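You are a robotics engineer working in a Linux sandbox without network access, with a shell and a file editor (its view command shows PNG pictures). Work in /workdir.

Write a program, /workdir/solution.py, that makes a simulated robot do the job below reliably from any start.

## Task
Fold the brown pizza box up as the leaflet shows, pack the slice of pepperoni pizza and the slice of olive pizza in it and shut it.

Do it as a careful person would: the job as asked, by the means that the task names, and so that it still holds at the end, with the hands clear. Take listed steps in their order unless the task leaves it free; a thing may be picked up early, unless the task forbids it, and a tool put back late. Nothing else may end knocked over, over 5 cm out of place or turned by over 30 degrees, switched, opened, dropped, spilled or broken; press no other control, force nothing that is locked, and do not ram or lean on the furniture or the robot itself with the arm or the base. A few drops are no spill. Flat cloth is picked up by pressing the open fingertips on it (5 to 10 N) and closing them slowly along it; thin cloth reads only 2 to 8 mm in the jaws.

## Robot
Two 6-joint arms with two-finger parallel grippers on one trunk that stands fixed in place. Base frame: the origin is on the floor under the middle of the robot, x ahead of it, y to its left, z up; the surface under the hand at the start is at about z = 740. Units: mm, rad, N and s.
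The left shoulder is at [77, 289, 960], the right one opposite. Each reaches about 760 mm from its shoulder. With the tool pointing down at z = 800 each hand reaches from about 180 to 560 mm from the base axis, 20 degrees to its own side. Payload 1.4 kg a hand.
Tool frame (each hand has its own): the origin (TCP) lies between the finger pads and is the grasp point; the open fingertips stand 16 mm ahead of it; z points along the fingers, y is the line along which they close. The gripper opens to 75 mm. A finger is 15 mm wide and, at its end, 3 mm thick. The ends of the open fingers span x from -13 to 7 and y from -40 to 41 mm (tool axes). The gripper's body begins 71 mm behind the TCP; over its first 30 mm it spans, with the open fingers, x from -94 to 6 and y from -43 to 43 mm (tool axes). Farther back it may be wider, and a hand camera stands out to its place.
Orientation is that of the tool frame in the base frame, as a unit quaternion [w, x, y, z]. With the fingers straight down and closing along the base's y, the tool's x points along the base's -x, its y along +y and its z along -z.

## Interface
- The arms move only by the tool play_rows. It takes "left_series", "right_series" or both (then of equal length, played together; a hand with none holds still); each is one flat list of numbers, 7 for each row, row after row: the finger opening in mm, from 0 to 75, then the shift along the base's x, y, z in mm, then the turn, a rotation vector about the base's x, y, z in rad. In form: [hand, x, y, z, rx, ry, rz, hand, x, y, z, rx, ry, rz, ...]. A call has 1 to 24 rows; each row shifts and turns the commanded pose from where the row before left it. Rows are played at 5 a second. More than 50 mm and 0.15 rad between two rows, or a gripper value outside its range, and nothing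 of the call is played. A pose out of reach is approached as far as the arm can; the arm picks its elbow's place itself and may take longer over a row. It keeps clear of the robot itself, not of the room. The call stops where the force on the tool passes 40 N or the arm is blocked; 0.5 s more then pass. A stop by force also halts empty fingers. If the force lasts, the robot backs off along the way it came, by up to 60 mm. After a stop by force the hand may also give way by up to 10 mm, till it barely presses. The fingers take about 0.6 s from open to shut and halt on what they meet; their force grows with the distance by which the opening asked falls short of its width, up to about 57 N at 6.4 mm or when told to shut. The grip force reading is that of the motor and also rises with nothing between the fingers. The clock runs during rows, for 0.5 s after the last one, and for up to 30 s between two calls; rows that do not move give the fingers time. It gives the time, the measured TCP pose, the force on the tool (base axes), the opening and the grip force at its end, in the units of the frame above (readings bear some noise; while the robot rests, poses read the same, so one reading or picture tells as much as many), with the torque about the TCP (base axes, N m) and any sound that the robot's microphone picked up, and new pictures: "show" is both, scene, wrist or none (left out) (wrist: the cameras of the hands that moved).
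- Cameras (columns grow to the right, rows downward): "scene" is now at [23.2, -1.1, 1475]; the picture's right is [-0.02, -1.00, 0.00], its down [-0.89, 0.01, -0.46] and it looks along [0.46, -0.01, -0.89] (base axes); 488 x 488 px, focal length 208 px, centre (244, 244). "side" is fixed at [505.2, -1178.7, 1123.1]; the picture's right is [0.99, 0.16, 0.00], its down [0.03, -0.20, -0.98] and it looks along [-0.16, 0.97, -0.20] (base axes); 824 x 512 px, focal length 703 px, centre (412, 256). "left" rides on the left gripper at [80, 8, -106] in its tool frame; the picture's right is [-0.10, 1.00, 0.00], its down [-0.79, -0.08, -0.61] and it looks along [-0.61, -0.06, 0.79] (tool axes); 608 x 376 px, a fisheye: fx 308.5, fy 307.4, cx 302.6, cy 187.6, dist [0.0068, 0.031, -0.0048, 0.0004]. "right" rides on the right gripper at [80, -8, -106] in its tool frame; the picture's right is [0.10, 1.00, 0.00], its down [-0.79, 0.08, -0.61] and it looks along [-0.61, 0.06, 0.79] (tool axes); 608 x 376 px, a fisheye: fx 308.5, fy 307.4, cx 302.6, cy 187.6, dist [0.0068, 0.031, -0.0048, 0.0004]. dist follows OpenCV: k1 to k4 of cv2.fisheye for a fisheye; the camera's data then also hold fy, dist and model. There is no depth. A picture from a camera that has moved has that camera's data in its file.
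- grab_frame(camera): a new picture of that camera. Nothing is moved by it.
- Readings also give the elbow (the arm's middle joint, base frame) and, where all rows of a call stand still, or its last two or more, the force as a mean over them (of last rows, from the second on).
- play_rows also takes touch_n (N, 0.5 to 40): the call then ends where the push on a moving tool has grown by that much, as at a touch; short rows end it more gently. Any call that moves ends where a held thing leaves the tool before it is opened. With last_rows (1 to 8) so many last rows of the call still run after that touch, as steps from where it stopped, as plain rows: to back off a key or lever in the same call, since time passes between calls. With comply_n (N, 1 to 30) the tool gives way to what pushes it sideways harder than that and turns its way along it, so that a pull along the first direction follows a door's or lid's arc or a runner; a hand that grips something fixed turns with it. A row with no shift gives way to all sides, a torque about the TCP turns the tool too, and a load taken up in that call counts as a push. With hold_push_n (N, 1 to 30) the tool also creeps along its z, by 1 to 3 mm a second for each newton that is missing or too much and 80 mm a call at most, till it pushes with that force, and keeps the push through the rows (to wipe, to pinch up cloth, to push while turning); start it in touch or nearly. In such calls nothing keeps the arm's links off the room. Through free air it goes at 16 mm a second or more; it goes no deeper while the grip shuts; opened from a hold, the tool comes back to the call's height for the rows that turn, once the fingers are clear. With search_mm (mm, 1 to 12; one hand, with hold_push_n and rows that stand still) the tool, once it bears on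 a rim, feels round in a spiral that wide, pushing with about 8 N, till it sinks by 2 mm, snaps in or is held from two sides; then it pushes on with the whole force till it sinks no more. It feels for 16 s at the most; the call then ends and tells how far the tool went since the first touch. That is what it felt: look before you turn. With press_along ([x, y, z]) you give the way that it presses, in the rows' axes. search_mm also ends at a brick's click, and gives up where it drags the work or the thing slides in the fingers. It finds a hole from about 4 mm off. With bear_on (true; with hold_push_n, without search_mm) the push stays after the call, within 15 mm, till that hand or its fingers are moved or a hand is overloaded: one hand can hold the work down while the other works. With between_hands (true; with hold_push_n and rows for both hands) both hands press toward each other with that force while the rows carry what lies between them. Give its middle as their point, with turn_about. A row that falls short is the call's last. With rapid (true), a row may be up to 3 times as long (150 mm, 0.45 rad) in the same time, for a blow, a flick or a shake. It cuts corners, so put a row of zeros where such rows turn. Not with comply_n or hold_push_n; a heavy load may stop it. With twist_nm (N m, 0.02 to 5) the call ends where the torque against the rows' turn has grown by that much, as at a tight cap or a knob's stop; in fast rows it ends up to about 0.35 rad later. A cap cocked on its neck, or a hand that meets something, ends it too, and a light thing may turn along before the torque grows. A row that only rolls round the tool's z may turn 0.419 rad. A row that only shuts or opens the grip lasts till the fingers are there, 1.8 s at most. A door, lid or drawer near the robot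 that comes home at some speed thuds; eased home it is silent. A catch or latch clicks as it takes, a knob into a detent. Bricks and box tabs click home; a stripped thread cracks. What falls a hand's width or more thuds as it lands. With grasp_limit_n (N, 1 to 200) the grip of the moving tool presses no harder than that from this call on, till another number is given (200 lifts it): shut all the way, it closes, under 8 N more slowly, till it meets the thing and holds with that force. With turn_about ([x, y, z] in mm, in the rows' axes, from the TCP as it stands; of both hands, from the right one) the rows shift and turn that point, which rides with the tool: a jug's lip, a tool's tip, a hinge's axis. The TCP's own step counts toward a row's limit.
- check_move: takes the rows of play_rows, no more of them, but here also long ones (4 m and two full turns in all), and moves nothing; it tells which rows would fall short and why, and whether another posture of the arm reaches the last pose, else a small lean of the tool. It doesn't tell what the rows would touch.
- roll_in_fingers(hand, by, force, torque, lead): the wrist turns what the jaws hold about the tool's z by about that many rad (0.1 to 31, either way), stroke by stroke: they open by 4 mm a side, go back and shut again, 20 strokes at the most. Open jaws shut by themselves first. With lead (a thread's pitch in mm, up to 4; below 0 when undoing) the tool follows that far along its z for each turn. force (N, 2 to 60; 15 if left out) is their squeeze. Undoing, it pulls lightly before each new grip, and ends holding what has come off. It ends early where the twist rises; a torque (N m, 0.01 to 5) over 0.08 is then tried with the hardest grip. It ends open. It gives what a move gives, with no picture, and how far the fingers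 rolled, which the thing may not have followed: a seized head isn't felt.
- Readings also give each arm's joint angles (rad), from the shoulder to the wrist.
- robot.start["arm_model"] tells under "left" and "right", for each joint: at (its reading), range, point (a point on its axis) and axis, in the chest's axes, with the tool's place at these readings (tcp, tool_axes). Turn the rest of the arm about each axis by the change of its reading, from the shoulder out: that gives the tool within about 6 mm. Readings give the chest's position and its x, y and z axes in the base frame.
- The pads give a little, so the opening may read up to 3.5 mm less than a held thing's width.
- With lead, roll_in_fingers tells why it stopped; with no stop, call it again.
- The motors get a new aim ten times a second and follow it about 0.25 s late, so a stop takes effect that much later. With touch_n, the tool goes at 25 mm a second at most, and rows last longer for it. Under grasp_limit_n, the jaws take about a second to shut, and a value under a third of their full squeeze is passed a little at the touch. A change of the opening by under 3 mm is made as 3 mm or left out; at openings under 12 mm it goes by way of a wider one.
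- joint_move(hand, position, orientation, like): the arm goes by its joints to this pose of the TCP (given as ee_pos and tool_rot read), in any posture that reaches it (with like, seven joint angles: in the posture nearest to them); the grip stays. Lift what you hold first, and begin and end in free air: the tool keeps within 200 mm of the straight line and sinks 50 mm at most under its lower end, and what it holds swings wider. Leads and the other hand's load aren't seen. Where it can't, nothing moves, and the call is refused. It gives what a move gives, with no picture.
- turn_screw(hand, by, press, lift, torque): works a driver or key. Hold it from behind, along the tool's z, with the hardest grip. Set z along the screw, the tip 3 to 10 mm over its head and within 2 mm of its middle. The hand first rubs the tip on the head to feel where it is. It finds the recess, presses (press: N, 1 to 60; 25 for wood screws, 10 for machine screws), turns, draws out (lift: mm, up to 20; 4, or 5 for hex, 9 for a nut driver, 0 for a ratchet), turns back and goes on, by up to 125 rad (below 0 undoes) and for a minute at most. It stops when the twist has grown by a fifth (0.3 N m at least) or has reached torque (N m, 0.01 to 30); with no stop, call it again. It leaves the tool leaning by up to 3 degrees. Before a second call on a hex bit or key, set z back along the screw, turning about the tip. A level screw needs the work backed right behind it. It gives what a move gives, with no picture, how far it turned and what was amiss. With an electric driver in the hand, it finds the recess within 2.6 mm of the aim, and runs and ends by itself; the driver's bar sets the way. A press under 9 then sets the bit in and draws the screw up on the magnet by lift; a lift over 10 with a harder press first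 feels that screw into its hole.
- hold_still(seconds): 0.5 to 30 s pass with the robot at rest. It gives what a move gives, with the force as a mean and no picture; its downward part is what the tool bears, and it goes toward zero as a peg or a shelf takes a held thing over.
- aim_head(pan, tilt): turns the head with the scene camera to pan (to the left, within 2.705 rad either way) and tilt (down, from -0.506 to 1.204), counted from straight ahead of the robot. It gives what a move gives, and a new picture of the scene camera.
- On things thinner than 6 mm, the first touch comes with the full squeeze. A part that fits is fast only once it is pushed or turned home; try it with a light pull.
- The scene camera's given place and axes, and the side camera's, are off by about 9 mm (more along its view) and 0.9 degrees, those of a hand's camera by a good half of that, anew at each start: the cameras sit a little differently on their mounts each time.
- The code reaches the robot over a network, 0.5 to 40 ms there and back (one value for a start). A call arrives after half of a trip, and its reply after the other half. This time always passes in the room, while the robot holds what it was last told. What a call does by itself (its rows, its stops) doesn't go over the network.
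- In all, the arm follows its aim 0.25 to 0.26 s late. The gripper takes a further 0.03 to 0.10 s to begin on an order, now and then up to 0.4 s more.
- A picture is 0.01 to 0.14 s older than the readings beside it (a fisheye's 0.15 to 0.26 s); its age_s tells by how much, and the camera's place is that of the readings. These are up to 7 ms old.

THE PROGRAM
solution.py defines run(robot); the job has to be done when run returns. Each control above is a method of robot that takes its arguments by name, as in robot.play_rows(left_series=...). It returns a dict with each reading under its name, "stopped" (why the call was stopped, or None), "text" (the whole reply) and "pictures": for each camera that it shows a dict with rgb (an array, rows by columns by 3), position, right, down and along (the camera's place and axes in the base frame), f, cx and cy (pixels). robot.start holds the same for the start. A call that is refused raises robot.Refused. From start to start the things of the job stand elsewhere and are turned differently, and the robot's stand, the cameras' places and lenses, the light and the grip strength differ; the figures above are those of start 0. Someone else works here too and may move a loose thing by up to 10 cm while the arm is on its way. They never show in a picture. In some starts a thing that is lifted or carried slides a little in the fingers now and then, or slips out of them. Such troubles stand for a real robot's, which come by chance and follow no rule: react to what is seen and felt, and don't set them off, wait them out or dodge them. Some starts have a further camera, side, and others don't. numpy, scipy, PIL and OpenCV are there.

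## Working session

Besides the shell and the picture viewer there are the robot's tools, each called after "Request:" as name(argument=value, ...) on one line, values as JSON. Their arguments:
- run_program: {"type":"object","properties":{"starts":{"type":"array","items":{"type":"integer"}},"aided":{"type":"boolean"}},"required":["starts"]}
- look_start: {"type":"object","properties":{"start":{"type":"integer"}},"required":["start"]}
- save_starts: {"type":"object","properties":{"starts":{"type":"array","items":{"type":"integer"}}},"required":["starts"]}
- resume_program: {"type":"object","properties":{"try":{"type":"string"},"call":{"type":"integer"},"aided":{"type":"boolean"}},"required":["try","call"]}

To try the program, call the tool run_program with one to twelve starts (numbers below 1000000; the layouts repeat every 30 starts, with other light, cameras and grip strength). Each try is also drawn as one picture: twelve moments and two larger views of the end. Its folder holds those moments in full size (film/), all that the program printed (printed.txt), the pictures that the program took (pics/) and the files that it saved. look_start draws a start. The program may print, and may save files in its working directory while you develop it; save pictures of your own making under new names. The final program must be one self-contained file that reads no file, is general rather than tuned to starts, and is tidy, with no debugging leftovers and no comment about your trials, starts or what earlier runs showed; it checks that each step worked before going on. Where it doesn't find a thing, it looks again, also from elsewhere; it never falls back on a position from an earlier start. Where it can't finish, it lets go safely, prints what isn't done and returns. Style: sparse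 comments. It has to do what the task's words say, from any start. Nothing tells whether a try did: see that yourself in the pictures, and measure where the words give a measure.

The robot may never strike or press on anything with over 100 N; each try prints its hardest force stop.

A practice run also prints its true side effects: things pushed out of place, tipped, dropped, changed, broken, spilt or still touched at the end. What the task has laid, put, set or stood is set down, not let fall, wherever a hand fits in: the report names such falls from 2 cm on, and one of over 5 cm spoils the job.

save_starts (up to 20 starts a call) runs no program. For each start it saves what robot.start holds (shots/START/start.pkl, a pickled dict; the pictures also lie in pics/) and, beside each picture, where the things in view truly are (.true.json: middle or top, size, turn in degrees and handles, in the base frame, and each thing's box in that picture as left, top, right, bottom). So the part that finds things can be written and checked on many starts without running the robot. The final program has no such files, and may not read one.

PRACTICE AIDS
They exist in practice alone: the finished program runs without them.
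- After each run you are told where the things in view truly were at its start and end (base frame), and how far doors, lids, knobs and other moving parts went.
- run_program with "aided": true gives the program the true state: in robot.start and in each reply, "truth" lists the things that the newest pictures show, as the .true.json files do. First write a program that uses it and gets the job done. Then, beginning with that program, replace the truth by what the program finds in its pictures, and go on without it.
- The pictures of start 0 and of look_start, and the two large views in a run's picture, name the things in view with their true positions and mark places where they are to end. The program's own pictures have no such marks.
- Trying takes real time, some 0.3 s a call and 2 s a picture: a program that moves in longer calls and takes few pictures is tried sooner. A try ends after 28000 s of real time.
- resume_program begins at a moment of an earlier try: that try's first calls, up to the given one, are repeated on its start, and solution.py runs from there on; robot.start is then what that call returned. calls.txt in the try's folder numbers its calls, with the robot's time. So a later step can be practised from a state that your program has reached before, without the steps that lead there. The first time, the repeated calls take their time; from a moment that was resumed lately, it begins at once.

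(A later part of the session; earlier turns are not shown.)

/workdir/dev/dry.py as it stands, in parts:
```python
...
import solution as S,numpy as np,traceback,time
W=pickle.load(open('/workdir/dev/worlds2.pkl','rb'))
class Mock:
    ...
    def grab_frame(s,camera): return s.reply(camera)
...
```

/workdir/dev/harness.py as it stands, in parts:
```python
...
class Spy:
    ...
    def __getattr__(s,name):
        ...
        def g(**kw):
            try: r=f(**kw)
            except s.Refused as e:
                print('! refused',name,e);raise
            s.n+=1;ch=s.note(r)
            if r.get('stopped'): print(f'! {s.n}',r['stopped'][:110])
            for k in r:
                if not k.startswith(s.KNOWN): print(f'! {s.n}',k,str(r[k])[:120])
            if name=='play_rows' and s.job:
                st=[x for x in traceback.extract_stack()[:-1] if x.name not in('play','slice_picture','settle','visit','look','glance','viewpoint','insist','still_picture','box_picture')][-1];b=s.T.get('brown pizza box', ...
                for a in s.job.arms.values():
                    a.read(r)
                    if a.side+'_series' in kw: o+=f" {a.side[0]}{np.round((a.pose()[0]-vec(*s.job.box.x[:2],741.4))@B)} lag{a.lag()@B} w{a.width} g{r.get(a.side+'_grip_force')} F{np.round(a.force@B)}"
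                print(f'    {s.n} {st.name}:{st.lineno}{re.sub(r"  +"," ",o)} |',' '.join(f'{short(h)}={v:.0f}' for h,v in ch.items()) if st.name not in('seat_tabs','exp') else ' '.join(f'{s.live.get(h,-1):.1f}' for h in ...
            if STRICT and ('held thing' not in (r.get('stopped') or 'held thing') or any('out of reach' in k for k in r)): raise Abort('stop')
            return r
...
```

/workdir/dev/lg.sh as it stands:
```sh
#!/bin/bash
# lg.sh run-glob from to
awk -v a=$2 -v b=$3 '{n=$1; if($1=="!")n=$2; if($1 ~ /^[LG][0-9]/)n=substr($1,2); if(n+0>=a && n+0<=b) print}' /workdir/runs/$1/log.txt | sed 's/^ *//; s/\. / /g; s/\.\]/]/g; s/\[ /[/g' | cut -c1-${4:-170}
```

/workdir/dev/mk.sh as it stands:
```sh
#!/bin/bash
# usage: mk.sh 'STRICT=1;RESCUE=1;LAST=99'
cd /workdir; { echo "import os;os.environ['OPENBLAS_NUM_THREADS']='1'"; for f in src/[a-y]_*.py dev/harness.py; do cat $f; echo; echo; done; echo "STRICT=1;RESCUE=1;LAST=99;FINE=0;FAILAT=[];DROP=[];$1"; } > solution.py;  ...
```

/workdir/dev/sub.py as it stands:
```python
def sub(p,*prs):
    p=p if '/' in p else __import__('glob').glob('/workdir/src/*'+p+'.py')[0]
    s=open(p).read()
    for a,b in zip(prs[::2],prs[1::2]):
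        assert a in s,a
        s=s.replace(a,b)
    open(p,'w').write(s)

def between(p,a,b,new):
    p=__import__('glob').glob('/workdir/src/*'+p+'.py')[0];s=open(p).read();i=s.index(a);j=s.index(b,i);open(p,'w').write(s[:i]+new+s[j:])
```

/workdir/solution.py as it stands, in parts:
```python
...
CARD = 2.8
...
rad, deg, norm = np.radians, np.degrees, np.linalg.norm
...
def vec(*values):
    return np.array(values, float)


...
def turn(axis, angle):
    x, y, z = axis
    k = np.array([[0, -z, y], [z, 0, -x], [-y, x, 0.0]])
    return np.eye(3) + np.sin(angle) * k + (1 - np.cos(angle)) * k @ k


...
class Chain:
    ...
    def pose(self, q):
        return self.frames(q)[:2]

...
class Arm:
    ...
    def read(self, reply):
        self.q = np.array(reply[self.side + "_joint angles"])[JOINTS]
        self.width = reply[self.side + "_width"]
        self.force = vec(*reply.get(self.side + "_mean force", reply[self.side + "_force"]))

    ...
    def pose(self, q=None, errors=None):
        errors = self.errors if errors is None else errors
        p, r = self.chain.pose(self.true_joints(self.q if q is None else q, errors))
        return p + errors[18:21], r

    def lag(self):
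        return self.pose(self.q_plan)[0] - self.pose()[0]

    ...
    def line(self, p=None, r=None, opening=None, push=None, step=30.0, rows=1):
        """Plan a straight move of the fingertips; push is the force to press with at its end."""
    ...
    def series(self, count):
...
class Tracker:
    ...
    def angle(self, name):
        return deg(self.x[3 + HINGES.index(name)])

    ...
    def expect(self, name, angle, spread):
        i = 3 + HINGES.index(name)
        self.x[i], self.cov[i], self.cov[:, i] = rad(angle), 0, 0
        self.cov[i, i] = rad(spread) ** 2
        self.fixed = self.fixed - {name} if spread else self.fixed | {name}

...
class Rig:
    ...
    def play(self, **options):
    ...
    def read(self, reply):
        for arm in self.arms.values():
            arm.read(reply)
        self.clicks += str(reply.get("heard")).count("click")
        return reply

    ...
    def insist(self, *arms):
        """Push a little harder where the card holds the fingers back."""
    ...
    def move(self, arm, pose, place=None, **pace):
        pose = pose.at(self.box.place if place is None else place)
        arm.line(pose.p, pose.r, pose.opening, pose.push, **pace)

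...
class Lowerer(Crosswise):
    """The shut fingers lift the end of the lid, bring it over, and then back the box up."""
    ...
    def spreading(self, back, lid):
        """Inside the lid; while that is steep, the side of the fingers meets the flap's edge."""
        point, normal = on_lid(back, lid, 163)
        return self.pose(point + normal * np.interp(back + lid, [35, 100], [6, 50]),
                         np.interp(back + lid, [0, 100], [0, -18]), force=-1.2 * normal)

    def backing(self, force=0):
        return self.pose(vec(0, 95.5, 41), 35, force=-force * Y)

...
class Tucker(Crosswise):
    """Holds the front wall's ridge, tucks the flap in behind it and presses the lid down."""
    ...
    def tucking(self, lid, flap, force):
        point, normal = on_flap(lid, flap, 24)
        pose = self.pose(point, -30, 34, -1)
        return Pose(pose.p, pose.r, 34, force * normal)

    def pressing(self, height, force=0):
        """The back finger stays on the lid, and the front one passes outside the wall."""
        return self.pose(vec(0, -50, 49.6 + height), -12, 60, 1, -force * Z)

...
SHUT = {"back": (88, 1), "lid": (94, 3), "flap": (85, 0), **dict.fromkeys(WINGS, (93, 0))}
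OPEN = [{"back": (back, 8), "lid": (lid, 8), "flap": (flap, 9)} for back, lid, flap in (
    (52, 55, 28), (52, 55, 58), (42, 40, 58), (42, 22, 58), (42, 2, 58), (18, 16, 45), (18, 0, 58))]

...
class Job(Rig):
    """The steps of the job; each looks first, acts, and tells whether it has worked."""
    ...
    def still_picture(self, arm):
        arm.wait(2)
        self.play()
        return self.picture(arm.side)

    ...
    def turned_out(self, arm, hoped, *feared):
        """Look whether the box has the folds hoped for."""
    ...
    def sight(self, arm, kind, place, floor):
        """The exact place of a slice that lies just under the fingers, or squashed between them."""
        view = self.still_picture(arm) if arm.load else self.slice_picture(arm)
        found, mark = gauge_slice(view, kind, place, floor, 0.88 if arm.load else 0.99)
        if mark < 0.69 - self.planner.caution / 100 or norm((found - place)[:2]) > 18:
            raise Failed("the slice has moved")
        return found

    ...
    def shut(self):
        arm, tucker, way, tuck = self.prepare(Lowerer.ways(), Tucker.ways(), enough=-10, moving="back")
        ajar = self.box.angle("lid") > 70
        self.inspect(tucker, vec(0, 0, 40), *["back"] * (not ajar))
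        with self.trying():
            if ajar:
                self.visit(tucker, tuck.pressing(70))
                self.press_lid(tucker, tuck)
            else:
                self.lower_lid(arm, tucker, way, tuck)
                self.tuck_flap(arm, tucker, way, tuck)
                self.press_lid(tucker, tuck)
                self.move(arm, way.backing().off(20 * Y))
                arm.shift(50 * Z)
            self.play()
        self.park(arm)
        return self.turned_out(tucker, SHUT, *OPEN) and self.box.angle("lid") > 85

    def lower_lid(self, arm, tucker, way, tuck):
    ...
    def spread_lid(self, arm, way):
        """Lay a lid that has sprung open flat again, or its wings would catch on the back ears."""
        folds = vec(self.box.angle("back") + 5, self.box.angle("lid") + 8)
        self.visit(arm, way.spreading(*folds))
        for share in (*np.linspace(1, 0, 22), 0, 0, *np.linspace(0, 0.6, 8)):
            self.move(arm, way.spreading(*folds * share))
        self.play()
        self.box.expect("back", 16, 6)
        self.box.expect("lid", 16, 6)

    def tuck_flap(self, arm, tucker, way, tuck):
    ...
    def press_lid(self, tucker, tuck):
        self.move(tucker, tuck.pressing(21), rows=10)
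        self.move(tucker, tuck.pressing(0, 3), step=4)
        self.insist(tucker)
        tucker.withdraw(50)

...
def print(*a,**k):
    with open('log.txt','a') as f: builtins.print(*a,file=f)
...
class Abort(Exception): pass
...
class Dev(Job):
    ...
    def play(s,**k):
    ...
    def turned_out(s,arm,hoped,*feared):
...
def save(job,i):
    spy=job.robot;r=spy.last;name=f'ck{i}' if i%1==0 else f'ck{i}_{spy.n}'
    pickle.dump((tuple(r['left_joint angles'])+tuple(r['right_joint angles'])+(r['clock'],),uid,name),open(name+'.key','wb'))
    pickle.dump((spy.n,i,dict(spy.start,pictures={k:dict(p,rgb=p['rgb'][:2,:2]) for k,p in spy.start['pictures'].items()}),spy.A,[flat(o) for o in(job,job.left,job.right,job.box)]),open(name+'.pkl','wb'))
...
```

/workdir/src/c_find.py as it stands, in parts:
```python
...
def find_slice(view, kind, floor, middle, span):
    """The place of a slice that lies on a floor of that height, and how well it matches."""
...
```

Request:
resume_program(try="081_start101", call=709, aided=true)

```text
start 101: the program ran to its end; ended at 1637 s after 60 calls; force stops 0; side effects: none; picture: runs/083_start101/film.png
truly, at the start (base frame, mm): brown pizza box middle [357.0, 203.0, 741.0], turned -28.0 degrees; slice of pepperoni pizza middle [405.0, -140.0, 761.0], turned 128.0 degrees; brown pizza box inside top [358.0, 204.0, 743.0], turned -28.0 degrees; slice of olive pizza middle [486.0, -210.0, 761.0], turned -50.0 degrees; brown pizza box front wall middle [302.0, 101.0, 741.0], turned to -0.0 degrees (shut 90.0, open 0.0); brown pizza box left side middle [260.0, 256.0, 741.0], turned to 0.0 degrees (shut 90.0, open 0.0); brown pizza box right side middle [454.0, 150.0, 741.0], turned to 0.0 degrees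 (shut 90.0, open 0.0); brown pizza box wall top middle [289.0, 77.0, 741.0], turned to -0.0 degrees (shut 90.0, open 0.0); brown pizza box back wall middle [412.0, 305.0, 741.0], turned to -0.0 degrees (shut 90.0, open 0.0); brown pizza box left front ear middle [204.0, 152.0, 741.0], turned to -0.0 degrees (shut 90.0, open 0.0); brown pizza box right front ear middle [398.0, 47.0, 741.0], turned to -0.0 degrees (shut 90.0, open 0.0); brown pizza box inner wall middle [276.0, 53.0, 741.0], turned to 0.0 degrees (shut 90.0, open 0.0); brown pizza box left back ear middle [315.0, 357.0, 741.0], turned to 0.0 degrees (shut 90.0, open 0.0); brown pizza box right back ear middle [509.0, 252.0, 741.0], turned to 0.0 degrees (shut 90.0, open 0.0); brown pizza box lid middle [465.0, 402.0, 741.0], turned to 0.0 degrees (shut 90.0, open 0.0); brown pizza box left lid wing middle [378.0, 453.0, 741.0], turned to 0.0 degrees (shut 90.0, open 0.0)
truly, at the end (base frame, mm): brown pizza box middle [322.0, 116.0, 741.0], turned 0.0 degrees; slice of pepperoni pizza middle [314.0, 85.0, 752.0], turned 60.0 degrees; brown pizza box inside top [322.0, 118.0, 743.0], turned 0.0 degrees; slice of olive pizza middle [365.0, 127.0, 752.0], turned 29.0 degrees; brown pizza box left back ear middle [263.0, 204.0, 766.0], turned to 89.6 degrees (shut 90.0, open 0.0); brown pizza box back wall middle [322.0, 208.0, 766.0], turned to 88.4 degrees (shut 90.0, open 0.0); brown pizza box right back ear middle [382.0, 205.0, 766.0], turned to 89.5 degrees (shut 90.0, open 0.0); brown pizza box lid middle [322.0, 123.0, 786.0], turned to 93.8 degrees (shut 90.0, open 0.0); brown pizza box left lid wing middle [241.0, 120.0, 767.0], turned to 92.3 degrees (shut 90.0, open 0.0); brown pizza box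 left side middle [236.0, 116.0, 766.0], turned to 89.5 degrees (shut 90.0, open 0.0)
truly, parts that move: brown pizza box front wall turns from 90 (shut) to 0 (open) degrees: -0 at the start, -0 to 90.7 on the way, 89.4 at the end; brown pizza box left side turns from 90 (shut) to 0 (open) degrees: 0 at the start, 0 to 89.5 on the way, 89.5 at the end; brown pizza box right side turns from 90 (shut) to 0 (open) degrees: 0 at the start, 0 to 89.8 on the way, 89.5 at the end; brown pizza box wall top turns from 90 (shut) to 0 (open) degrees: -0 at the start, -0 to 90 on the way, 90 at the end; brown pizza box back wall turns from 90 (shut) to 0 (open) degrees: -0 at the start, -0 to 90.5 on the way, 88.4 at the end; brown pizza box left front ear turns from 90 (shut) to 0 (open) degrees: -0 at the start, -0 to 89.6 on the way, 89.6 at the end; brown pizza box right front ear turns from 90 (shut) to 0 (open) degrees: -0 at the start, -0 to 90.9 on the way, 89.6 at the end; brown pizza box inner wall turns from 90 (shut) to 0 (open) degrees: 0 at the start, 0 to 89.2 on the way, 89.2 at the end
```

```bash
cd /workdir && dev/lg.sh 083_start101 762 790 200 | grep -v "travel" | cut -c1-200
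```

```text
762 _pl:2820 r[-1 -80 56] lag[1.5 0.6 -12.2] w60.0 g0.1 F[0 -1 1] | lid=87 flap=92 322 116 741 0.0 0
763 _pl:2820 r[-1 -80 46] lag[0.7 0.4 -3.1] w60.0 g0.4 F[0 1 0] | lid=91 flap=89 322 116 741 0.0 0
764 _pl:2820 r[-1 -81 39] lag[0.5 1.6 4.7] w60.0 g0.2 F[0 -1 2] | lid=93 flap=87 322 116 741 0.0 0
765 let_go:2582 r[1 -86 117] lag[-0.7 0.8 0.5] w75.0 g0.0 F[1 0 -1] |  322 116 741 0.0 0
766 let_go:2582 l[5 110 115] lag[-4.6 3 -4.1] w0.0 g41.2 F[1 -1 -2] |  322 116 741 0.0 0
```

```bash
cd /workdir && dev/lg.sh 083_start101 752 762 200 | grep -v "travel" | cut -c1-200; grep -n "^76[4-7]" runs/082_start101/calls.txt | cut -c1-300; tail -40 runs/082_start101/calls.txt | head -12 | cut -c1-250; ls runs/082_start101/film
```

```text
752 tuck_flap:2555 l[1 92 43] lag[-0.5 3.4 -2.1] w0.0 g41.0 F[1 3 -0] r[0 -59 72] lag[-0.2 -4.3 2.2] w34.1 g2.9 F[-0 -1 2] |  322 119 741 0.0 0
753 tuck_flap:2555 l[-0 92 43] lag[0.4 3.7 -1.8] w0.0 g40.8 F[0 2 -2] r[-1 -58 72] lag[1.3 -7.4 -6.2] w34.0 g1.9 F[1 -3 1] |  322 119 741 0.0 0
754 tuck_flap:2555 l[-0 92 43] lag[0.1 3.4 -1.8] w0.0 g40.2 F[1 3 -1] r[-1 -59 69] lag[0.9 -6.5 -2.9] w34.0 g2.2 F[-1 -2 3] | lid=79 322 119 741 0.0 0
755 tuck_flap:2555 l[-0 92 43] lag[0.1 3.4 -1.8] w0.0 g40.8 F[1 2 0] r[1 -62 63] lag[-1.1 -3.2 2.5] w34.1 g3.0 F[-0 0 1] | lid=80 322 118 741 0.0 0
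756 _pl:2817 l[-0 91 43] lag[0.1 4 -2.2] w0.0 g40.6 F[2 -0 -1] r[3 -68 62] lag[-2.6 -11.6 2.2] w37.6 g2.4 F[-1 -2 1] | flap=103 322 118 741 0.0 0
757 _pl:2817 l[1 92 44] lag[-1.1 3.6 -2.9] w0.0 g40.8 F[1 0 -0] r[1 -68 63] lag[-0.9 -11.3 1.4] w44.4 g0.5 F[-2 -1 1] | back=89 lid=83 flap=93 322 116 741 0.0 0
758 _pl:2817 r[-1 -72 64] lag[0.7 -7.5 0.7] w50.4 g0.6 F[-1 -1 1] |  322 116 741 0.0 0
759 _pl:2817 r[-0 -75 64] lag[0.4 -4 0.3] w54.5 g0.4 F[-1 -1 -0] |  322 116 741 0.0 0
760 _pl:2817 r[-1 -78 66] lag[0.8 -0.8 -1.2] w60.0 g0.4 F[-1 -0 0] |  322 116 741 0.0 0
762 _pl:2820 r[-1 -80 56] lag[1.5 0.6 -12.2] w60.0 g0.1 F[0 -1 1] | lid=87 flap=92 322 116 741 0.0 0
764:764 1624.2 s play_rows
765:765 1625.1 s play_rows
766:766 1628.8 s play_rows
767:767 1629.9 s play_rows
759 1619.2 s play_rows
760 1620.3 s play_rows
761 1621.2 s play_rows
762 1622.1 s play_rows
763 1623.2 s play_rows
764 1624.2 s play_rows
765 1625.1 s play_rows
766 1628.8 s play_rows
767 1629.9 s play_rows
768 1630.8 s play_rows
769 1632.6 s play_rows
770 1635.7 s play_rows
00_0s.png
01_45s.png
02_104s.png
03_155s.png
04_224s.png
05_438s.png
06_613s.png
07_952s.png
08_1113s.png
09_1346s.png
10_1621s.png
11_1705s.png
```

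```bash
cd /workdir && cat > /tmp/x.py <<'EOF'
def _pl(s,tucker,tuck):
    s.extra=(tucker.side,vars(tuck));save(s,15.5)
    Job.press_lid(s,tucker,tuck)
    raise Abort('x')
Dev.press_lid=_pl
EOF
dev/mk.sh 'STRICT=1;RESCUE=0'; cat /tmp/x.py >> solution.py
```

```text
(no output)
```

Request:
resume_program(try="081_start101", call=709, aided=true)

```text
start 101: the program ran to its end; ended at 1632 s after 57 calls; force stops 0; side effects: pizza box lid is still touched; picture: runs/084_start101/film.png
truly, at the start (base frame, mm): brown pizza box middle [357.0, 203.0, 741.0], turned -28.0 degrees; slice of pepperoni pizza middle [405.0, -140.0, 761.0], turned 128.0 degrees; brown pizza box inside top [358.0, 204.0, 743.0], turned -28.0 degrees; slice of olive pizza middle [486.0, -210.0, 761.0], turned -50.0 degrees; brown pizza box front wall middle [302.0, 101.0, 741.0], turned to -0.0 degrees (shut 90.0, open 0.0); brown pizza box left side middle [260.0, 256.0, 741.0], turned to 0.0 degrees (shut 90.0, open 0.0); brown pizza box right side middle [454.0, 150.0, 741.0], turned to 0.0 degrees (shut 90.0, open 0.0); brown pizza box wall top middle [289.0, 77.0, 741.0], turned to -0.0 degrees (shut 90.0, open 0.0); brown pizza box back wall middle [412.0, 305.0, 741.0], turned to -0.0 degrees (shut 90.0, open 0.0); brown pizza box left front ear middle [204.0, 152.0, 741.0], turned to -0.0 degrees (shut 90.0, open 0.0); brown pizza box right front ear middle [398.0, 47.0, 741.0], turned to -0.0 degrees (shut 90.0, open 0.0); brown pizza box inner wall middle [276.0, 53.0, 741.0], turned to 0.0 degrees (shut 90.0, open 0.0); brown pizza box left back ear middle [315.0, 357.0, 741.0], turned to 0.0 degrees (shut 90.0, open 0.0); brown pizza box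 right back ear middle [509.0, 252.0, 741.0], turned to 0.0 degrees (shut 90.0, open 0.0); brown pizza box lid middle [465.0, 402.0, 741.0], turned to 0.0 degrees (shut 90.0, open 0.0); brown pizza box left lid wing middle [378.0, 453.0, 741.0], turned to 0.0 degrees (shut 90.0, open 0.0)
truly, at the end (base frame, mm): brown pizza box middle [323.0, 117.0, 741.0], turned 1.0 degrees; slice of pepperoni pizza middle [315.0, 86.0, 752.0], turned 60.0 degrees; brown pizza box inside top [323.0, 119.0, 743.0], turned 1.0 degrees; slice of olive pizza middle [365.0, 128.0, 752.0], turned 30.0 degrees; brown pizza box wall top middle [324.0, 29.0, 790.0], turned to 90.0 degrees (shut 90.0, open 0.0); brown pizza box inner wall middle [324.0, 32.0, 766.0], turned to 89.2 degrees (shut 90.0, open 0.0); brown pizza box back wall middle [322.0, 209.0, 766.0], turned to 90.4 degrees (shut 90.0, open 0.0); brown pizza box lid flap middle [324.0, 36.0, 763.0], turned to 88.5 degrees (shut 90.0, open 0.0); brown pizza box front wall middle [324.0, 25.0, 766.0], turned to 89.4 degrees (shut 90.0, open 0.0); brown pizza box right front ear middle [381.0, 29.0, 766.0], turned to 89.6 degrees (shut 90.0, open 0.0); brown pizza box right back ear middle [381.0, 206.0, 766.0], turned to 89.9 degrees (shut 90.0, open 0.0); brown pizza box left front ear middle [266.0, 28.0, 766.0], turned to 89.6 degrees (shut 90.0, open 0.0); brown pizza box left back ear middle [262.0, 205.0, 766.0], turned to 90.0 degrees (shut 90.0, open 0.0); brown pizza box lid middle [323.0, 122.0, 786.0], turned to 91.8 degrees (shut 90.0, open 0.0); brown pizza box right lid wing middle [405.0, 120.0, 767.0], turned to 89.9 degrees (shut 90.0, open 0.0); brown pizza box right side middle [410.0, 118.0, 766.0],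 turned to 89.4 degrees (shut 90.0, open 0.0)
truly, parts that move: brown pizza box front wall turns from 90 (shut) to 0 (open) degrees: -0 at the start, -0 to 90.7 on the way, 89.4 at the end; brown pizza box left side turns from 90 (shut) to 0 (open) degrees: 0 at the start, 0 to 89.3 on the way, 89.3 at the end; brown pizza box right side turns from 90 (shut) to 0 (open) degrees: 0 at the start, 0 to 89.8 on the way, 89.4 at the end; brown pizza box wall top turns from 90 (shut) to 0 (open) degrees: -0 at the start, -0 to 90 on the way, 90 at the end; brown pizza box back wall turns from 90 (shut) to 0 (open) degrees: -0 at the start, -0 to 90.5 on the way, 90.4 at the end; brown pizza box left front ear turns from 90 (shut) to 0 (open) degrees: -0 at the start, -0 to 89.6 on the way, 89.6 at the end; brown pizza box right front ear turns from 90 (shut) to 0 (open) degrees: -0 at the start, -0 to 91 on the way, 89.6 at the end; brown pizza box inner wall turns from 90 (shut) to 0 (open) degrees: 0 at the start, 0 to 89.2 on the way, 89.2 at the end
```

```bash
cd /workdir && dev/lg.sh 084_start101 745 790 200 | grep -v "travel" | cut -c1-200 | tail -9; ls runs/084_start101/ck*
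```

```text
754 tuck_flap:2555 l[1 92 41] lag[-0.8 3.7 -0.4] w0.0 g41.0 F[-0 1 1] r[-1 -58 71] lag[0.7 -7 -5.4] w34.2 g2.0 F[1 -0 0] | lid=77 323 118 741 1.0 0
! 757 stopped in row 8 (right hand): the held thing left the tool; the commanded pose is now the measured one
757 tuck_flap:2555 l[0 92 41] lag[-0.3 3.4 -0.3] w0.0 g40.6 F[-0 2 0] r[-1 -58 71] lag[0.7 -7.2 -5.5] w34.1 g1.9 F[0 -0 1] |  323 118 741 1.0 0
760 tuck_flap:2555 l[-0 92 41] lag[0.1 3.8 -0.3] w0.0 g41.3 F[1 2 0] r[-1 -57 71] lag[0.6 -7.8 -5.4] w34.1 g1.5 F[-1 -3 2] |  323 118 741 1.0 0
761 tuck_flap:2555 l[-0 92 41] lag[0.1 3.8 -0.3] w0.0 g40.7 F[0 2 -1] r[-0 -59 67] lag[0.4 -6.2 -1.7] w34.2 g2.1 F[-0 -2 2] | lid=79 323 118 741 1.0 0
762 tuck_flap:2555 l[-0 91 42] lag[0.5 4.1 -0.6] w0.0 g40.6 F[-0 1 -1] r[0 -61 63] lag[-0.3 -3.6 3 ] w34.3 g3.2 F[-0 0 1] | lid=80 323 118 741 1.0 0
763 press_lid:2561 l[0 92 42] lag[-0 3.1 -0.8] w0.0 g40.8 F[0 -1 -0] r[0 -79 39] lag[-0.4 0.2 4.2] w60.2 g0.8 F[-1 0 3] | lid=92 flap=88 323 117 741 1.0 0
764 press_lid:2561 r[0 -79 39] lag[-0.2 -0.1 4.1] w60.2 g0.7 F[-0 1 2] |  323 117 741 1.0 0
765 press_lid:2561 r[0 -79 40] lag[-0.5 -0.8 3.6] w60.2 g0.7 F[-1 -0 3] |  323 117 741 1.0 0
runs/084_start101/ck15.5_762.key
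runs/084_start101/ck15.5_762.pkl
```

```bash
cd /workdir && cat > /tmp/x.py <<'EOF'
FROM=("082_start101",741,"081_start101/ck15",{})
def exp(s):
    tucker=s.right;tuck=Tucker(0,0,0)
    s.robot.grab_frame(camera='right');s.robot.grab_frame(camera='scene');print(s.robot.live)
    s.move(tucker, tuck.pressing(21), rows=10)
    s.play()
    s.move(tucker, tuck.pressing(0, 3), step=4)
    s.play()
EOF
dev/mk.sh 'STRICT=1;RESCUE=0;FINE="exp"'; cat /tmp/x.py >> solution.py
```

```text
(no output)
```

Request:
resume_program(try="082_start101", call=765, aided=true)

```text
start 101: the program ran to its end; ended at 1636 s after 12 calls; force stops 0; side effects: pizza box lid is still touched; picture: runs/085_start101/film.png
truly, at the start (base frame, mm): brown pizza box middle [357.0, 203.0, 741.0], turned -28.0 degrees; slice of pepperoni pizza middle [405.0, -140.0, 761.0], turned 128.0 degrees; brown pizza box inside top [358.0, 204.0, 743.0], turned -28.0 degrees; slice of olive pizza middle [486.0, -210.0, 761.0], turned -50.0 degrees; brown pizza box front wall middle [302.0, 101.0, 741.0], turned to -0.0 degrees (shut 90.0, open 0.0); brown pizza box left side middle [260.0, 256.0, 741.0], turned to 0.0 degrees (shut 90.0, open 0.0); brown pizza box right side middle [454.0, 150.0, 741.0], turned to 0.0 degrees (shut 90.0, open 0.0); brown pizza box wall top middle [289.0, 77.0, 741.0], turned to -0.0 degrees (shut 90.0, open 0.0); brown pizza box back wall middle [412.0, 305.0, 741.0], turned to -0.0 degrees (shut 90.0, open 0.0); brown pizza box left front ear middle [204.0, 152.0, 741.0], turned to -0.0 degrees (shut 90.0, open 0.0); brown pizza box right front ear middle [398.0, 47.0, 741.0], turned to -0.0 degrees (shut 90.0, open 0.0); brown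 pizza box inner wall middle [276.0, 53.0, 741.0], turned to 0.0 degrees (shut 90.0, open 0.0); brown pizza box left back ear middle [315.0, 357.0, 741.0], turned to 0.0 degrees (shut 90.0, open 0.0); brown pizza box right back ear middle [509.0, 252.0, 741.0], turned to 0.0 degrees (shut 90.0, open 0.0); brown pizza box lid middle [465.0, 402.0, 741.0], turned to 0.0 degrees (shut 90.0, open 0.0); brown pizza box left lid wing middle [378.0, 453.0, 741.0], turned to 0.0 degrees (shut 90.0, open 0.0)
truly, at the end (base frame, mm): brown pizza box middle [324.0, 122.0, 741.0], turned 1.0 degrees; slice of pepperoni pizza middle [317.0, 89.0, 752.0], turned 60.0 degrees; brown pizza box inside top [324.0, 123.0, 743.0], turned 1.0 degrees; slice of olive pizza middle [367.0, 131.0, 752.0], turned 29.0 degrees; brown pizza box wall top middle [325.0, 33.0, 790.0], turned to 89.9 degrees (shut 90.0, open 0.0); brown pizza box inner wall middle [325.0, 37.0, 766.0], turned to 89.2 degrees (shut 90.0, open 0.0); brown pizza box lid flap middle [325.0, 41.0, 766.0], turned to 87.0 degrees (shut 90.0, open 0.0); brown pizza box back wall middle [323.0, 214.0, 766.0], turned to 88.4 degrees (shut 90.0, open 0.0); brown pizza box front wall middle [325.0, 30.0, 766.0], turned to 89.4 degrees (shut 90.0, open 0.0); brown pizza box right back ear middle [383.0, 211.0, 766.0], turned to 89.9 degrees (shut 90.0, open 0.0); brown pizza box left front ear middle [268.0, 33.0, 766.0], turned to 89.6 degrees (shut 90.0, open 0.0); brown pizza box left back ear middle [264.0, 209.0, 766.0], turned to 90.2 degrees (shut 90.0, open 0.0); brown pizza box lid middle [324.0, 128.0, 787.0], turned to 92.9 degrees (shut 90.0, open 0.0); brown pizza box left lid wing middle [243.0, 124.0, 769.0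], turned to 92.3 degrees (shut 90.0, open 0.0); brown pizza box left side middle [238.0, 121.0, 766.0], turned to 89.3 degrees (shut 90.0, open 0.0); brown pizza box right lid wing middle [406.0, 126.0, 769.0], turned to 89.9 degrees (shut 90.0, open 0.0)
truly, parts that move: brown pizza box front wall turns from 90 (shut) to 0 (open) degrees: -0 at the start, -0 to 90.7 on the way, 89.4 at the end; brown pizza box left side turns from 90 (shut) to 0 (open) degrees: 0 at the start, 0 to 89.3 on the way, 89.3 at the end; brown pizza box right side turns from 90 (shut) to 0 (open) degrees: 0 at the start, 0 to 89.8 on the way, 89.3 at the end; brown pizza box wall top turns from 90 (shut) to 0 (open) degrees: -0 at the start, -0 to 89.9 on the way, 89.9 at the end; brown pizza box back wall turns from 90 (shut) to 0 (open) degrees: -0 at the start, -0 to 90.5 on the way, 88.4 at the end; brown pizza box left front ear turns from 90 (shut) to 0 (open) degrees: -0 at the start, -0 to 91 on the way, 89.6 at the end; brown pizza box right front ear turns from 90 (shut) to 0 (open) degrees: -0 at the start, -0 to -0 on the way, -0 at the end; brown pizza box inner wall turns from 90 (shut) to 0 (open) degrees: 0 at the start, 0 to 89.2 on the way, 89.2 at the end
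```

```bash
cd /workdir && cut -c1-330 runs/085_start101/log.txt; ls runs/085_start101/pics | head
```

```text
RESUMED /workdir/runs/081_start101/ck15.key
{'front': 89.4, 'top': 89.9, 'inner': 89.2, 'back': 89.0, 'lid': 83.5, 'flap': 94.6, ('side', 1): 89.3, ('back ear', 1): 89.8, ('wing', 1): 89.9, ('front ear', -1): 89.6, ('back ear', -1): 90.0, ('wing', -1): 92.3}
    746 exp:2820 r[ 1. -67. 67.] lag[ -1.1 -12.3 -2.9] w40.4 g0.1 F[-2. -1. 0.] | 89.4 89.9 89.2 -1.0 89.3 -1.0 89.6 tab7.58/-0.90 324 122 741 1.0 0
    747 exp:2820 r[ 4. -68. 70.] lag[ -3.8 -11.1 -5.6] w44.4 g0.1 F[-2. -1. -0.] | 89.4 89.9 89.2 89.3 -1.0 -1.0 89.6 tab7.58/-0.90 324 122 741 1.0 0
    748 exp:2820 r[ 1. -72. 68.] lag[-0.7 -7. -3.9] w50.4 g0.1 F[-2. -1. 0.] | 89.4 89.9 89.2 -1.0 89.3 -1.0 89.6 tab7.58/-0.90 324 122 741 1.0 0
    749 exp:2820 r[ 2. -73. 70.] lag[-1.5 -5.9 -5.3] w53.4 g0.1 F[-2. -1. -0.] | 89.4 89.9 89.2 -1.0 89.3 -1.0 89.6 tab7.58/-0.90 324 122 741 1.0 0
    750 exp:2820 r[ -0. -78. 70.] lag[ 0.3 -1.7 -5.3] w60.4 g0.1 F[-2. -2. 0.] | 89.4 89.9 89.2 -1.0 89.3 -1.0 89.6 tab7.58/-0.90 324 122 741 1.0 0
    751 exp:2822 r[ -1. -79. 59.] lag[ 0.6 -0.1 -16.1] w60.4 g0.1 F[ 0. -1. 1.] | 89.4 89.9 89.2 -1.0 89.3 -1.0 89.6 tab7.58/-0.90 324 122 741 1.0 0
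    752 exp:2822 r[ -1. -80. 50.] lag[ 0.6 0.6 -6.7] w60.4 g0.1 F[0. 0. 1.] | 89.4 89.9 89.2 -1.0 89.3 -1.0 89.6 tab7.58/-0.90 324 122 741 1.0 0
    753 exp:2822 r[ -1. -81. 41.] lag[0.9 1.4 2.1] w60.4 g0.1 F[-0. -1. 2.] | 89.4 89.9 89.2 -1.0 89.3 -1.0 89.6 tab7.58/-0.90 324 122 741 1.0 0
828_right.json
828_right.png
829_scene.json
829_scene.png
```

```bash
cd /workdir && cat > /tmp/x.py <<'EOF'
FROM=("082_start101",773,"081_start101/ck15",{})
Dev.take_up=lambda s,a:None
def exp(s):
    tucker,arm=s.right,s.left;tuck=Tucker(0,0,0);way=Lowerer(0,0,0)
    B=turn(Z,s.box.x[2])
    for lid, flap, force in ((72, 104, 4.5), (76, 104, 4.5), (79, 101, 4)):
        s.move(tucker, tuck.tucking(lid, flap, force), rows=3)
        s.move(arm, way.backing(force * np.sin(rad(lid + flap - 90))), rows=3)
    for la,lt in(((-3.1,1.4,-2.6),(4,-3.5,-4.5)),((-2.6,1.4,-2.1),(2.9,-2.8,0.8))):
        for a,l in((arm,la),(tucker,lt)):
            a.line(push=np.r_[a.push[:3]+(B@l)*vec(.17,.17,.35),a.push[3:]])
    for a in(arm,tucker): a.series(len(a.rows));print(a.lag()@B,a.push)
    s.move(arm, way.backing(), rows=3)
    s.move(tucker, tuck.pressing(21), rows=10)
    s.move(tucker, tuck.pressing(0, 3), step=4)
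    for q,o in tucker.rows: print((tucker.pose(q)[0]-vec(*s.box.x[:2],741.4))@B,round(o,1))
    del tucker.rows[K:]
    s.play()
K=16
EOF
dev/mk.sh 'STRICT=1;RESCUE=0'; cat /tmp/x.py >> solution.py; sed -i "s/if st.name not in('seat_tabs','exp')/if st.name not in('seat_tabs',)/" solution.py dev/harness.py
```

```text
(no output)
```

Request:
resume_program(try="082_start101", call=765, aided=true)

```text
start 101: the program ran to its end; ended at 1629 s after 1 calls; force stops 0; side effects: pizza box lid is still touched; pizza box flap is still touched; picture: runs/086_start101/film.png
truly, at the start (base frame, mm): brown pizza box middle [357.0, 203.0, 741.0], turned -28.0 degrees; slice of pepperoni pizza middle [405.0, -140.0, 761.0], turned 128.0 degrees; brown pizza box inside top [358.0, 204.0, 743.0], turned -28.0 degrees; slice of olive pizza middle [486.0, -210.0, 761.0], turned -50.0 degrees; brown pizza box front wall middle [302.0, 101.0, 741.0], turned to -0.0 degrees (shut 90.0, open 0.0); brown pizza box left side middle [260.0, 256.0, 741.0], turned to 0.0 degrees (shut 90.0, open 0.0); brown pizza box right side middle [454.0, 150.0, 741.0], turned to 0.0 degrees (shut 90.0, open 0.0); brown pizza box wall top middle [289.0, 77.0, 741.0], turned to -0.0 degrees (shut 90.0, open 0.0); brown pizza box back wall middle [412.0, 305.0, 741.0], turned to -0.0 degrees (shut 90.0, open 0.0); brown pizza box left front ear middle [204.0, 152.0, 741.0], turned to -0.0 degrees (shut 90.0, open 0.0); brown pizza box right front ear middle [398.0, 47.0, 741.0], turned to -0.0 degrees (shut 90.0, open 0.0); brown pizza box inner wall middle [276.0, 53.0, 741.0], turned to 0.0 degrees (shut 90.0, open 0.0); brown pizza box left back ear middle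 [315.0, 357.0, 741.0], turned to 0.0 degrees (shut 90.0, open 0.0); brown pizza box right back ear middle [509.0, 252.0, 741.0], turned to 0.0 degrees (shut 90.0, open 0.0); brown pizza box lid middle [465.0, 402.0, 741.0], turned to 0.0 degrees (shut 90.0, open 0.0); brown pizza box left lid wing middle [378.0, 453.0, 741.0], turned to 0.0 degrees (shut 90.0, open 0.0)
truly, at the end (base frame, mm): brown pizza box middle [326.0, 121.0, 741.0], turned 1.0 degrees; brown pizza box wall top middle [328.0, 32.0, 790.0], turned to 89.9 degrees (shut 90.0, open 0.0); brown pizza box lid flap middle [328.0, 24.0, 789.0], turned to 44.7 degrees (shut 90.0, open 0.0); brown pizza box back wall middle [324.0, 212.0, 766.0], turned to 90.5 degrees (shut 90.0, open 0.0); brown pizza box front wall middle [328.0, 29.0, 766.0], turned to 89.4 degrees (shut 90.0, open 0.0); brown pizza box right back ear middle [383.0, 210.0, 766.0], turned to 90.0 degrees (shut 90.0, open 0.0); brown pizza box left front ear middle [270.0, 31.0, 766.0], turned to 89.6 degrees (shut 90.0, open 0.0); brown pizza box left back ear middle [264.0, 207.0, 766.0], turned to 90.0 degrees (shut 90.0, open 0.0); brown pizza box lid middle [326.0, 125.0, 796.0], turned to 85.4 degrees (shut 90.0, open 0.0); brown pizza box left lid wing middle [244.0, 119.0, 777.0], turned to 92.3 degrees (shut 90.0, open 0.0); brown pizza box right lid wing middle [408.0, 123.0, 777.0], turned to 89.9 degrees (shut 90.0, open 0.0); brown pizza box left side middle [239.0, 119.0, 766.0], turned to 89.3 degrees (shut 90.0, open 0.0); brown pizza box right side middle [412.0, 123.0, 766.0], turned to 89.3 degrees (shut 90.0, open 0.0); wooden serving board middle [446.0, -175.0, 746.0], turned -132.0 degrees; pizza box leaflet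 middle [688.0, 213.0, 873.0], turned -101.0 degrees
truly, parts that move: brown pizza box front wall turns from 90 (shut) to 0 (open) degrees: -0 at the start, -0 to 89.4 on the way, 89.4 at the end; brown pizza box left side turns from 90 (shut) to 0 (open) degrees: 0 at the start, 0 to 89.3 on the way, 89.3 at the end; brown pizza box right side turns from 90 (shut) to 0 (open) degrees: 0 at the start, 0 to 89.3 on the way, 89.3 at the end; brown pizza box wall top turns from 90 (shut) to 0 (open) degrees: -0 at the start, -0 to 89.9 on the way, 89.9 at the end; brown pizza box back wall turns from 90 (shut) to 0 (open) degrees: -0 at the start, -0 to 90.5 on the way, 90.5 at the end; brown pizza box left front ear turns from 90 (shut) to 0 (open) degrees: -0 at the start, -0 to 89.6 on the way, 89.6 at the end; brown pizza box right front ear turns from 90 (shut) to 0 (open) degrees: -0 at the start, -0 to -0 on the way, -0 at the end; brown pizza box inner wall turns from 90 (shut) to 0 (open) degrees: 0 at the start, 0 to 0 on the way, 0 at the end
```

```bash
cd /workdir && cut -c1-330 runs/086_start101/log.txt
```

```text
RESUMED /workdir/runs/081_start101/ck15.key
[-1.3  3.4 -2.5] [-0.8 -3.6 -1.6  0.   0.   0. ]
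[ 2.2 -2.2  0.7] [ 1.   3.  -1.3  0.   0.   0. ]
[ 11.9 -55.5  69.3] 36.6
[  8.1 -55.9  68.3] 39.2
[  7.1 -58.4  67.5] 41.8
[  6.1 -61.   66.8] 44.4
[  5.1 -63.5  66.1] 47.0
[  4.  -66.1  65.5] 49.6
[  2.8 -68.8  65. ] 52.2
[  1.6 -71.9  64.4] 54.8
[  0.5 -75.1  63.8] 57.4
[ -0.8 -78.4  63.4] 60.0
[ -4.2 -82.4  50.5] 60.0
[ -4.1 -83.3  45.4] 60.0
[ -4.4 -84.5  40.3] 60.0
[ -4.8 -85.8  35.1] 60.0
[ -5.1 -87.   30. ] 60.0
[ -5.5 -88.3  24.9] 60.0
    774 exp:2832 l[ 3. 92. 44.] lag[-2.6 3.5 -2.8] w0.0 g40.7 F[ 1. 1. -2.] r[ 1. -76. 53.] lag[-0.9 -3.1 -9.5] w60.0 g0.1 F[ 1. -1. 9.] | back=90 lid=85 flap=45 326 121 741 1.0 0
```

```bash
cd /workdir && sed -i 's/^    for q,o in tucker.rows: print.*$//; s/^    del tucker.rows\[K:\]/    rest=tucker.rows[K:];del tucker.rows[K:];s.play();tucker.rows=rest/; s/^K=16/K=10/' solution.py && tail -8 solution.py
```

```text
    for a in(arm,tucker): a.series(len(a.rows));print(a.lag()@B,a.push)
    s.move(arm, way.backing(), rows=3)
    s.move(tucker, tuck.pressing(21), rows=10)
    s.move(tucker, tuck.pressing(0, 3), step=4)

    rest=tucker.rows[K:];del tucker.rows[K:];s.play();tucker.rows=rest
    s.play()
K=10
```

Request:
resume_program(try="082_start101", call=765, aided=true)

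```text
start 101: the program ran to its end; ended at 1629 s after 2 calls; force stops 0; side effects: pizza box lid is still touched; pizza box flap is still touched; picture: runs/087_start101/film.png
truly, at the start (base frame, mm): brown pizza box middle [357.0, 203.0, 741.0], turned -28.0 degrees; slice of pepperoni pizza middle [405.0, -140.0, 761.0], turned 128.0 degrees; brown pizza box inside top [358.0, 204.0, 743.0], turned -28.0 degrees; slice of olive pizza middle [486.0, -210.0, 761.0], turned -50.0 degrees; brown pizza box front wall middle [302.0, 101.0, 741.0], turned to -0.0 degrees (shut 90.0, open 0.0); brown pizza box left side middle [260.0, 256.0, 741.0], turned to 0.0 degrees (shut 90.0, open 0.0); brown pizza box right side middle [454.0, 150.0, 741.0], turned to 0.0 degrees (shut 90.0, open 0.0); brown pizza box wall top middle [289.0, 77.0, 741.0], turned to -0.0 degrees (shut 90.0, open 0.0); brown pizza box back wall middle [412.0, 305.0, 741.0], turned to -0.0 degrees (shut 90.0, open 0.0); brown pizza box left front ear middle [204.0, 152.0, 741.0], turned to -0.0 degrees (shut 90.0, open 0.0); brown pizza box right front ear middle [398.0, 47.0, 741.0], turned to -0.0 degrees (shut 90.0, open 0.0); brown pizza box inner wall middle [276.0, 53.0, 741.0], turned to 0.0 degrees (shut 90.0, open 0.0); brown pizza box left back ear middle [315.0, 357.0, 741.0], turned to 0.0 degrees (shut 90.0, open 0.0); brown pizza box right back ear middle [509.0, 252.0, 741.0], turned to 0.0 degrees (shut 90.0, open 0.0); brown pizza box lid middle [465.0, 402.0, 741.0], turned to 0.0 degrees (shut 90.0, open 0.0); brown pizza box left lid wing middle [378.0, 453.0, 741.0], turned to 0.0 degrees (shut 90.0, open 0.0)
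truly, at the end (base frame, mm): brown pizza box middle [326.0, 121.0, 741.0], turned 1.0 degrees; brown pizza box wall top middle [328.0, 32.0, 790.0], turned to 89.9 degrees (shut 90.0, open 0.0); brown pizza box lid flap middle [328.0, 24.0, 789.0], turned to 41.0 degrees (shut 90.0, open 0.0); brown pizza box back wall middle [324.0, 212.0, 766.0], turned to 90.4 degrees (shut 90.0, open 0.0); brown pizza box front wall middle [328.0, 29.0, 766.0], turned to 89.4 degrees (shut 90.0, open 0.0); brown pizza box right back ear middle [383.0, 210.0, 766.0], turned to 89.9 degrees (shut 90.0, open 0.0); brown pizza box left front ear middle [270.0, 31.0, 766.0], turned to 89.6 degrees (shut 90.0, open 0.0); brown pizza box left back ear middle [264.0, 207.0, 766.0], turned to 90.0 degrees (shut 90.0, open 0.0); brown pizza box lid middle [325.0, 125.0, 795.0], turned to 85.9 degrees (shut 90.0, open 0.0); brown pizza box left lid wing middle [244.0, 119.0, 777.0], turned to 92.3 degrees (shut 90.0, open 0.0); brown pizza box right lid wing middle [408.0, 123.0, 777.0], turned to 89.9 degrees (shut 90.0, open 0.0); brown pizza box left side middle [239.0, 119.0, 766.0], turned to 89.3 degrees (shut 90.0, open 0.0); brown pizza box right side middle [412.0, 122.0, 766.0], turned to 89.3 degrees (shut 90.0, open 0.0); wooden serving board middle [446.0, -175.0, 746.0], turned -132.0 degrees; pizza box leaflet middle [688.0, 213.0, 873.0], turned -101.0 degrees
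truly, parts that move: brown pizza box front wall turns from 90 (shut) to 0 (open) degrees: -0 at the start, -0 to 89.4 on the way, 89.4 at the end; brown pizza box left side turns from 90 (shut) to 0 (open) degrees: 0 at the start, 0 to 89.3 on the way, 89.3 at the end; brown pizza box right side turns from 90 (shut) to 0 (open) degrees: 0 at the start, 0 to 89.3 on the way, 89.3 at the end; brown pizza box wall top turns from 90 (shut) to 0 (open) degrees: -0 at the start, -0 to 89.9 on the way, 89.9 at the end; brown pizza box back wall turns from 90 (shut) to 0 (open) degrees: -0 at the start, -0 to 90.5 on the way, 90.4 at the end; brown pizza box left front ear turns from 90 (shut) to 0 (open) degrees: -0 at the start, -0 to 89.6 on the way, 89.6 at the end; brown pizza box right front ear turns from 90 (shut) to 0 (open) degrees: -0 at the start, -0 to -0 on the way, -0 at the end; brown pizza box inner wall turns from 90 (shut) to 0 (open) degrees: 0 at the start, 0 to 0 on the way, 0 at the end
```

```bash
cd /workdir && cut -c1-330 runs/087_start101/log.txt | tail -3
```

```text
[ 2.2 -2.2  0.7] [ 1.   3.  -1.3  0.   0.   0. ]
    774 exp:2831 l[ 1. 92. 44.] lag[-1.2 3.3 -3.3] w0.0 g40.8 F[-0. 0. -1.] r[ 1. -73. 71.] lag[ -0.8 -6.7 -27.4] w60.1 g0.5 F[-2. -2. 1.] | back=90 lid=78 flap=67 326 121 741 1.0 0
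    775 exp:2832 r[ -1. -78. 51.] lag[ 0.6 -1.4 -8.1] w60.0 g0.1 F[-1. -1. 8.] | lid=86 flap=41 326 121 741 1.0 0
```

```bash
cd /workdir && cat > /tmp/e2.py <<'EOF'
import sys; sys.path.insert(0,'/workdir/dev')
from sub import *
sub('job','''        self.move(tucker, tuck.pressing(21), rows=10)
        self.move(tucker, tuck.pressing(0, 3), step=4)
''','''        self.move(tucker, tuck.pressing(11, 2.5, 44), step=8, rows=7)
        self.move(tucker, tuck.pressing(10, 2.5), rows=4)
        self.move(tucker, tuck.pressing(-1, 3), rows=4)
''',
'''        for share in (*np.linspace(1, 0, 22), 0, 0, *np.linspace(0, 0.6, 8)):
            self.move(arm, way.spreading(*folds * share))
        self.play()
        self.box.expect("back", 16, 6)
        self.box.expect("lid", 16, 6)
''','''        for step in (*np.linspace(folds, (15, 20), 18), *np.linspace((15, 20), (36, 40), 8)):
            self.move(arm, way.spreading(*step))
        self.play()
        self.box.expect("back", 14, 6)
        self.box.expect("lid", 20, 6)
''',
'(18, 16, 45), (18, 0, 58))]','(14, 20, 45), (18, 0, 58), (0, 4, 58))]',
'''        return self.turned_out(tucker, SHUT, *OPEN) and self.box.angle("lid") > 85
''','''        return self.turned_out(tucker, SHUT, *OPEN) and self.box.angle("lid") > 85 and self.covered(tucker)

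    def covered(self, arm):
        """Whether the slices are out of sight."""
        view = self.still_picture(arm)
        return all(find_slice(view, kind, CARD, self.box.place, 60)[1] < 0.64 for kind in self.slices)
''')
sub('moves','''    def pressing(self, height, force=0):''','''    def pressing(self, height, force=0, width=66):''',
'''vec(0, -50, 49.6 + height), -12, 60, 1''','''vec(0, -42, 49.6 + height), -9, width, 1''')
EOF
python3 /tmp/e2.py; python3 - <<'EOF'
s=open('/tmp/x.py').read()
i=s.index("    s.move(tucker, tuck.pressing(21)")
s=s[:i]+'''    s.move(tucker, tuck.pressing(11, 2.5, 44), step=8, rows=7);s.play()
    s.move(tucker, tuck.pressing(10, 2.5), rows=4);s.play()
    s.move(tucker, tuck.pressing(-1, 3), rows=4);s.insist(tucker)
'''
open('/tmp/x.py','w').write(s)
EOF
dev/mk.sh 'STRICT=1;RESCUE=0'; cat /tmp/x.py >> solution.py; sed -n '/^def slice_score/,$p' src/c_find.py
```

```text
def slice_score(view, kind, floor, extent=96, squash=1):
    """A score of places: how well the picture matches a slice there."""
    if kind == UPTURNED:
        spots, _, beyond = slice_spots(SLICE_LENGTH, 11)
        spots = spots * vec(squash, 1, 0.7) + floor * Z
        return contrast(view, 2.4 * view.redness, spots[beyond < 0], spots[beyond > 3])
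    spots, shades, pattern = slice_pattern(kind, extent)

    def score(places):
        seen = view.pick(view.green, placed(places, spots * vec(squash, 1, 1) + floor * Z))
        seen = seen - seen @ shades @ shades.T
        return seen @ pattern / np.sqrt(dot(seen, seen) + 0.01 * len(spots))

    return score


def find_slice(view, kind, floor, middle, span):
    """The place of a slice that lies on a floor of that height, and how well it matches."""
    score, steps = slice_score(view, kind, floor), np.arange(-span - 50, span + 50, 2.0)
    if kind == UPTURNED:
        seeds = grid(middle[0] + steps[25:-25:6], middle[1] + steps[25:-25:6], rad(np.arange(-180, 180, 20)))
        red = view.pick(view.redness, placed(seeds, TOPPINGS + Z * (floor + SLICE_TOP))).sum(1)
        return best_place(score, seeds[np.argsort(-red)[:1500]], vec(5, 5, 0.12))
    ground = grid(middle[0] + steps, middle[1] + steps, [TABLE + floor + SLICE_TOP])
    flat = view.pick(view.green, ground).reshape(len(steps), -1).astype(float)
    (spots, _, pattern), seeds = slice_pattern(kind, 96), []
    for angle in rad(np.arange(-180, 180, 9)):
        x, y, _ = turn(Z, angle) @ spots.T
        kernel, area = (np.histogram2d(x, y, np.arange(-57, 58, 2), weights=weights)[0]
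                        for weights in (pattern, np.full(len(x), 1 / len(x))))
        spread = cv2.filter2D(flat ** 2, -1, area) - cv2.filter2D(flat, -1, area) ** 2
        match = cv2.filter2D(flat, -1, kernel) / np.sqrt(spread + 0.01)
        peaks = np.flatnonzero(match == cv2.dilate(match, np.ones((5, 5), "u1")))
        seeds += [[*ground[i, :2], angle] for i in peaks[np.argsort(-match.flat[peaks])[:20]]]
    return best_place(score, np.array(seeds), vec(2, 2, 0.08))


def gauge_slice(view, kind, place, floor, squash):
    """From near by, where the fingers may hide the crust: a slice's place and its mark."""
    seeds = place + grid(*[np.arange(-21, 22, 3)] * 2, rad([-10, 0, 10]))
    return best_place(slice_score(view, kind, floor, 76, squash), seeds, vec(1.5, 1.5, 0.05))
```

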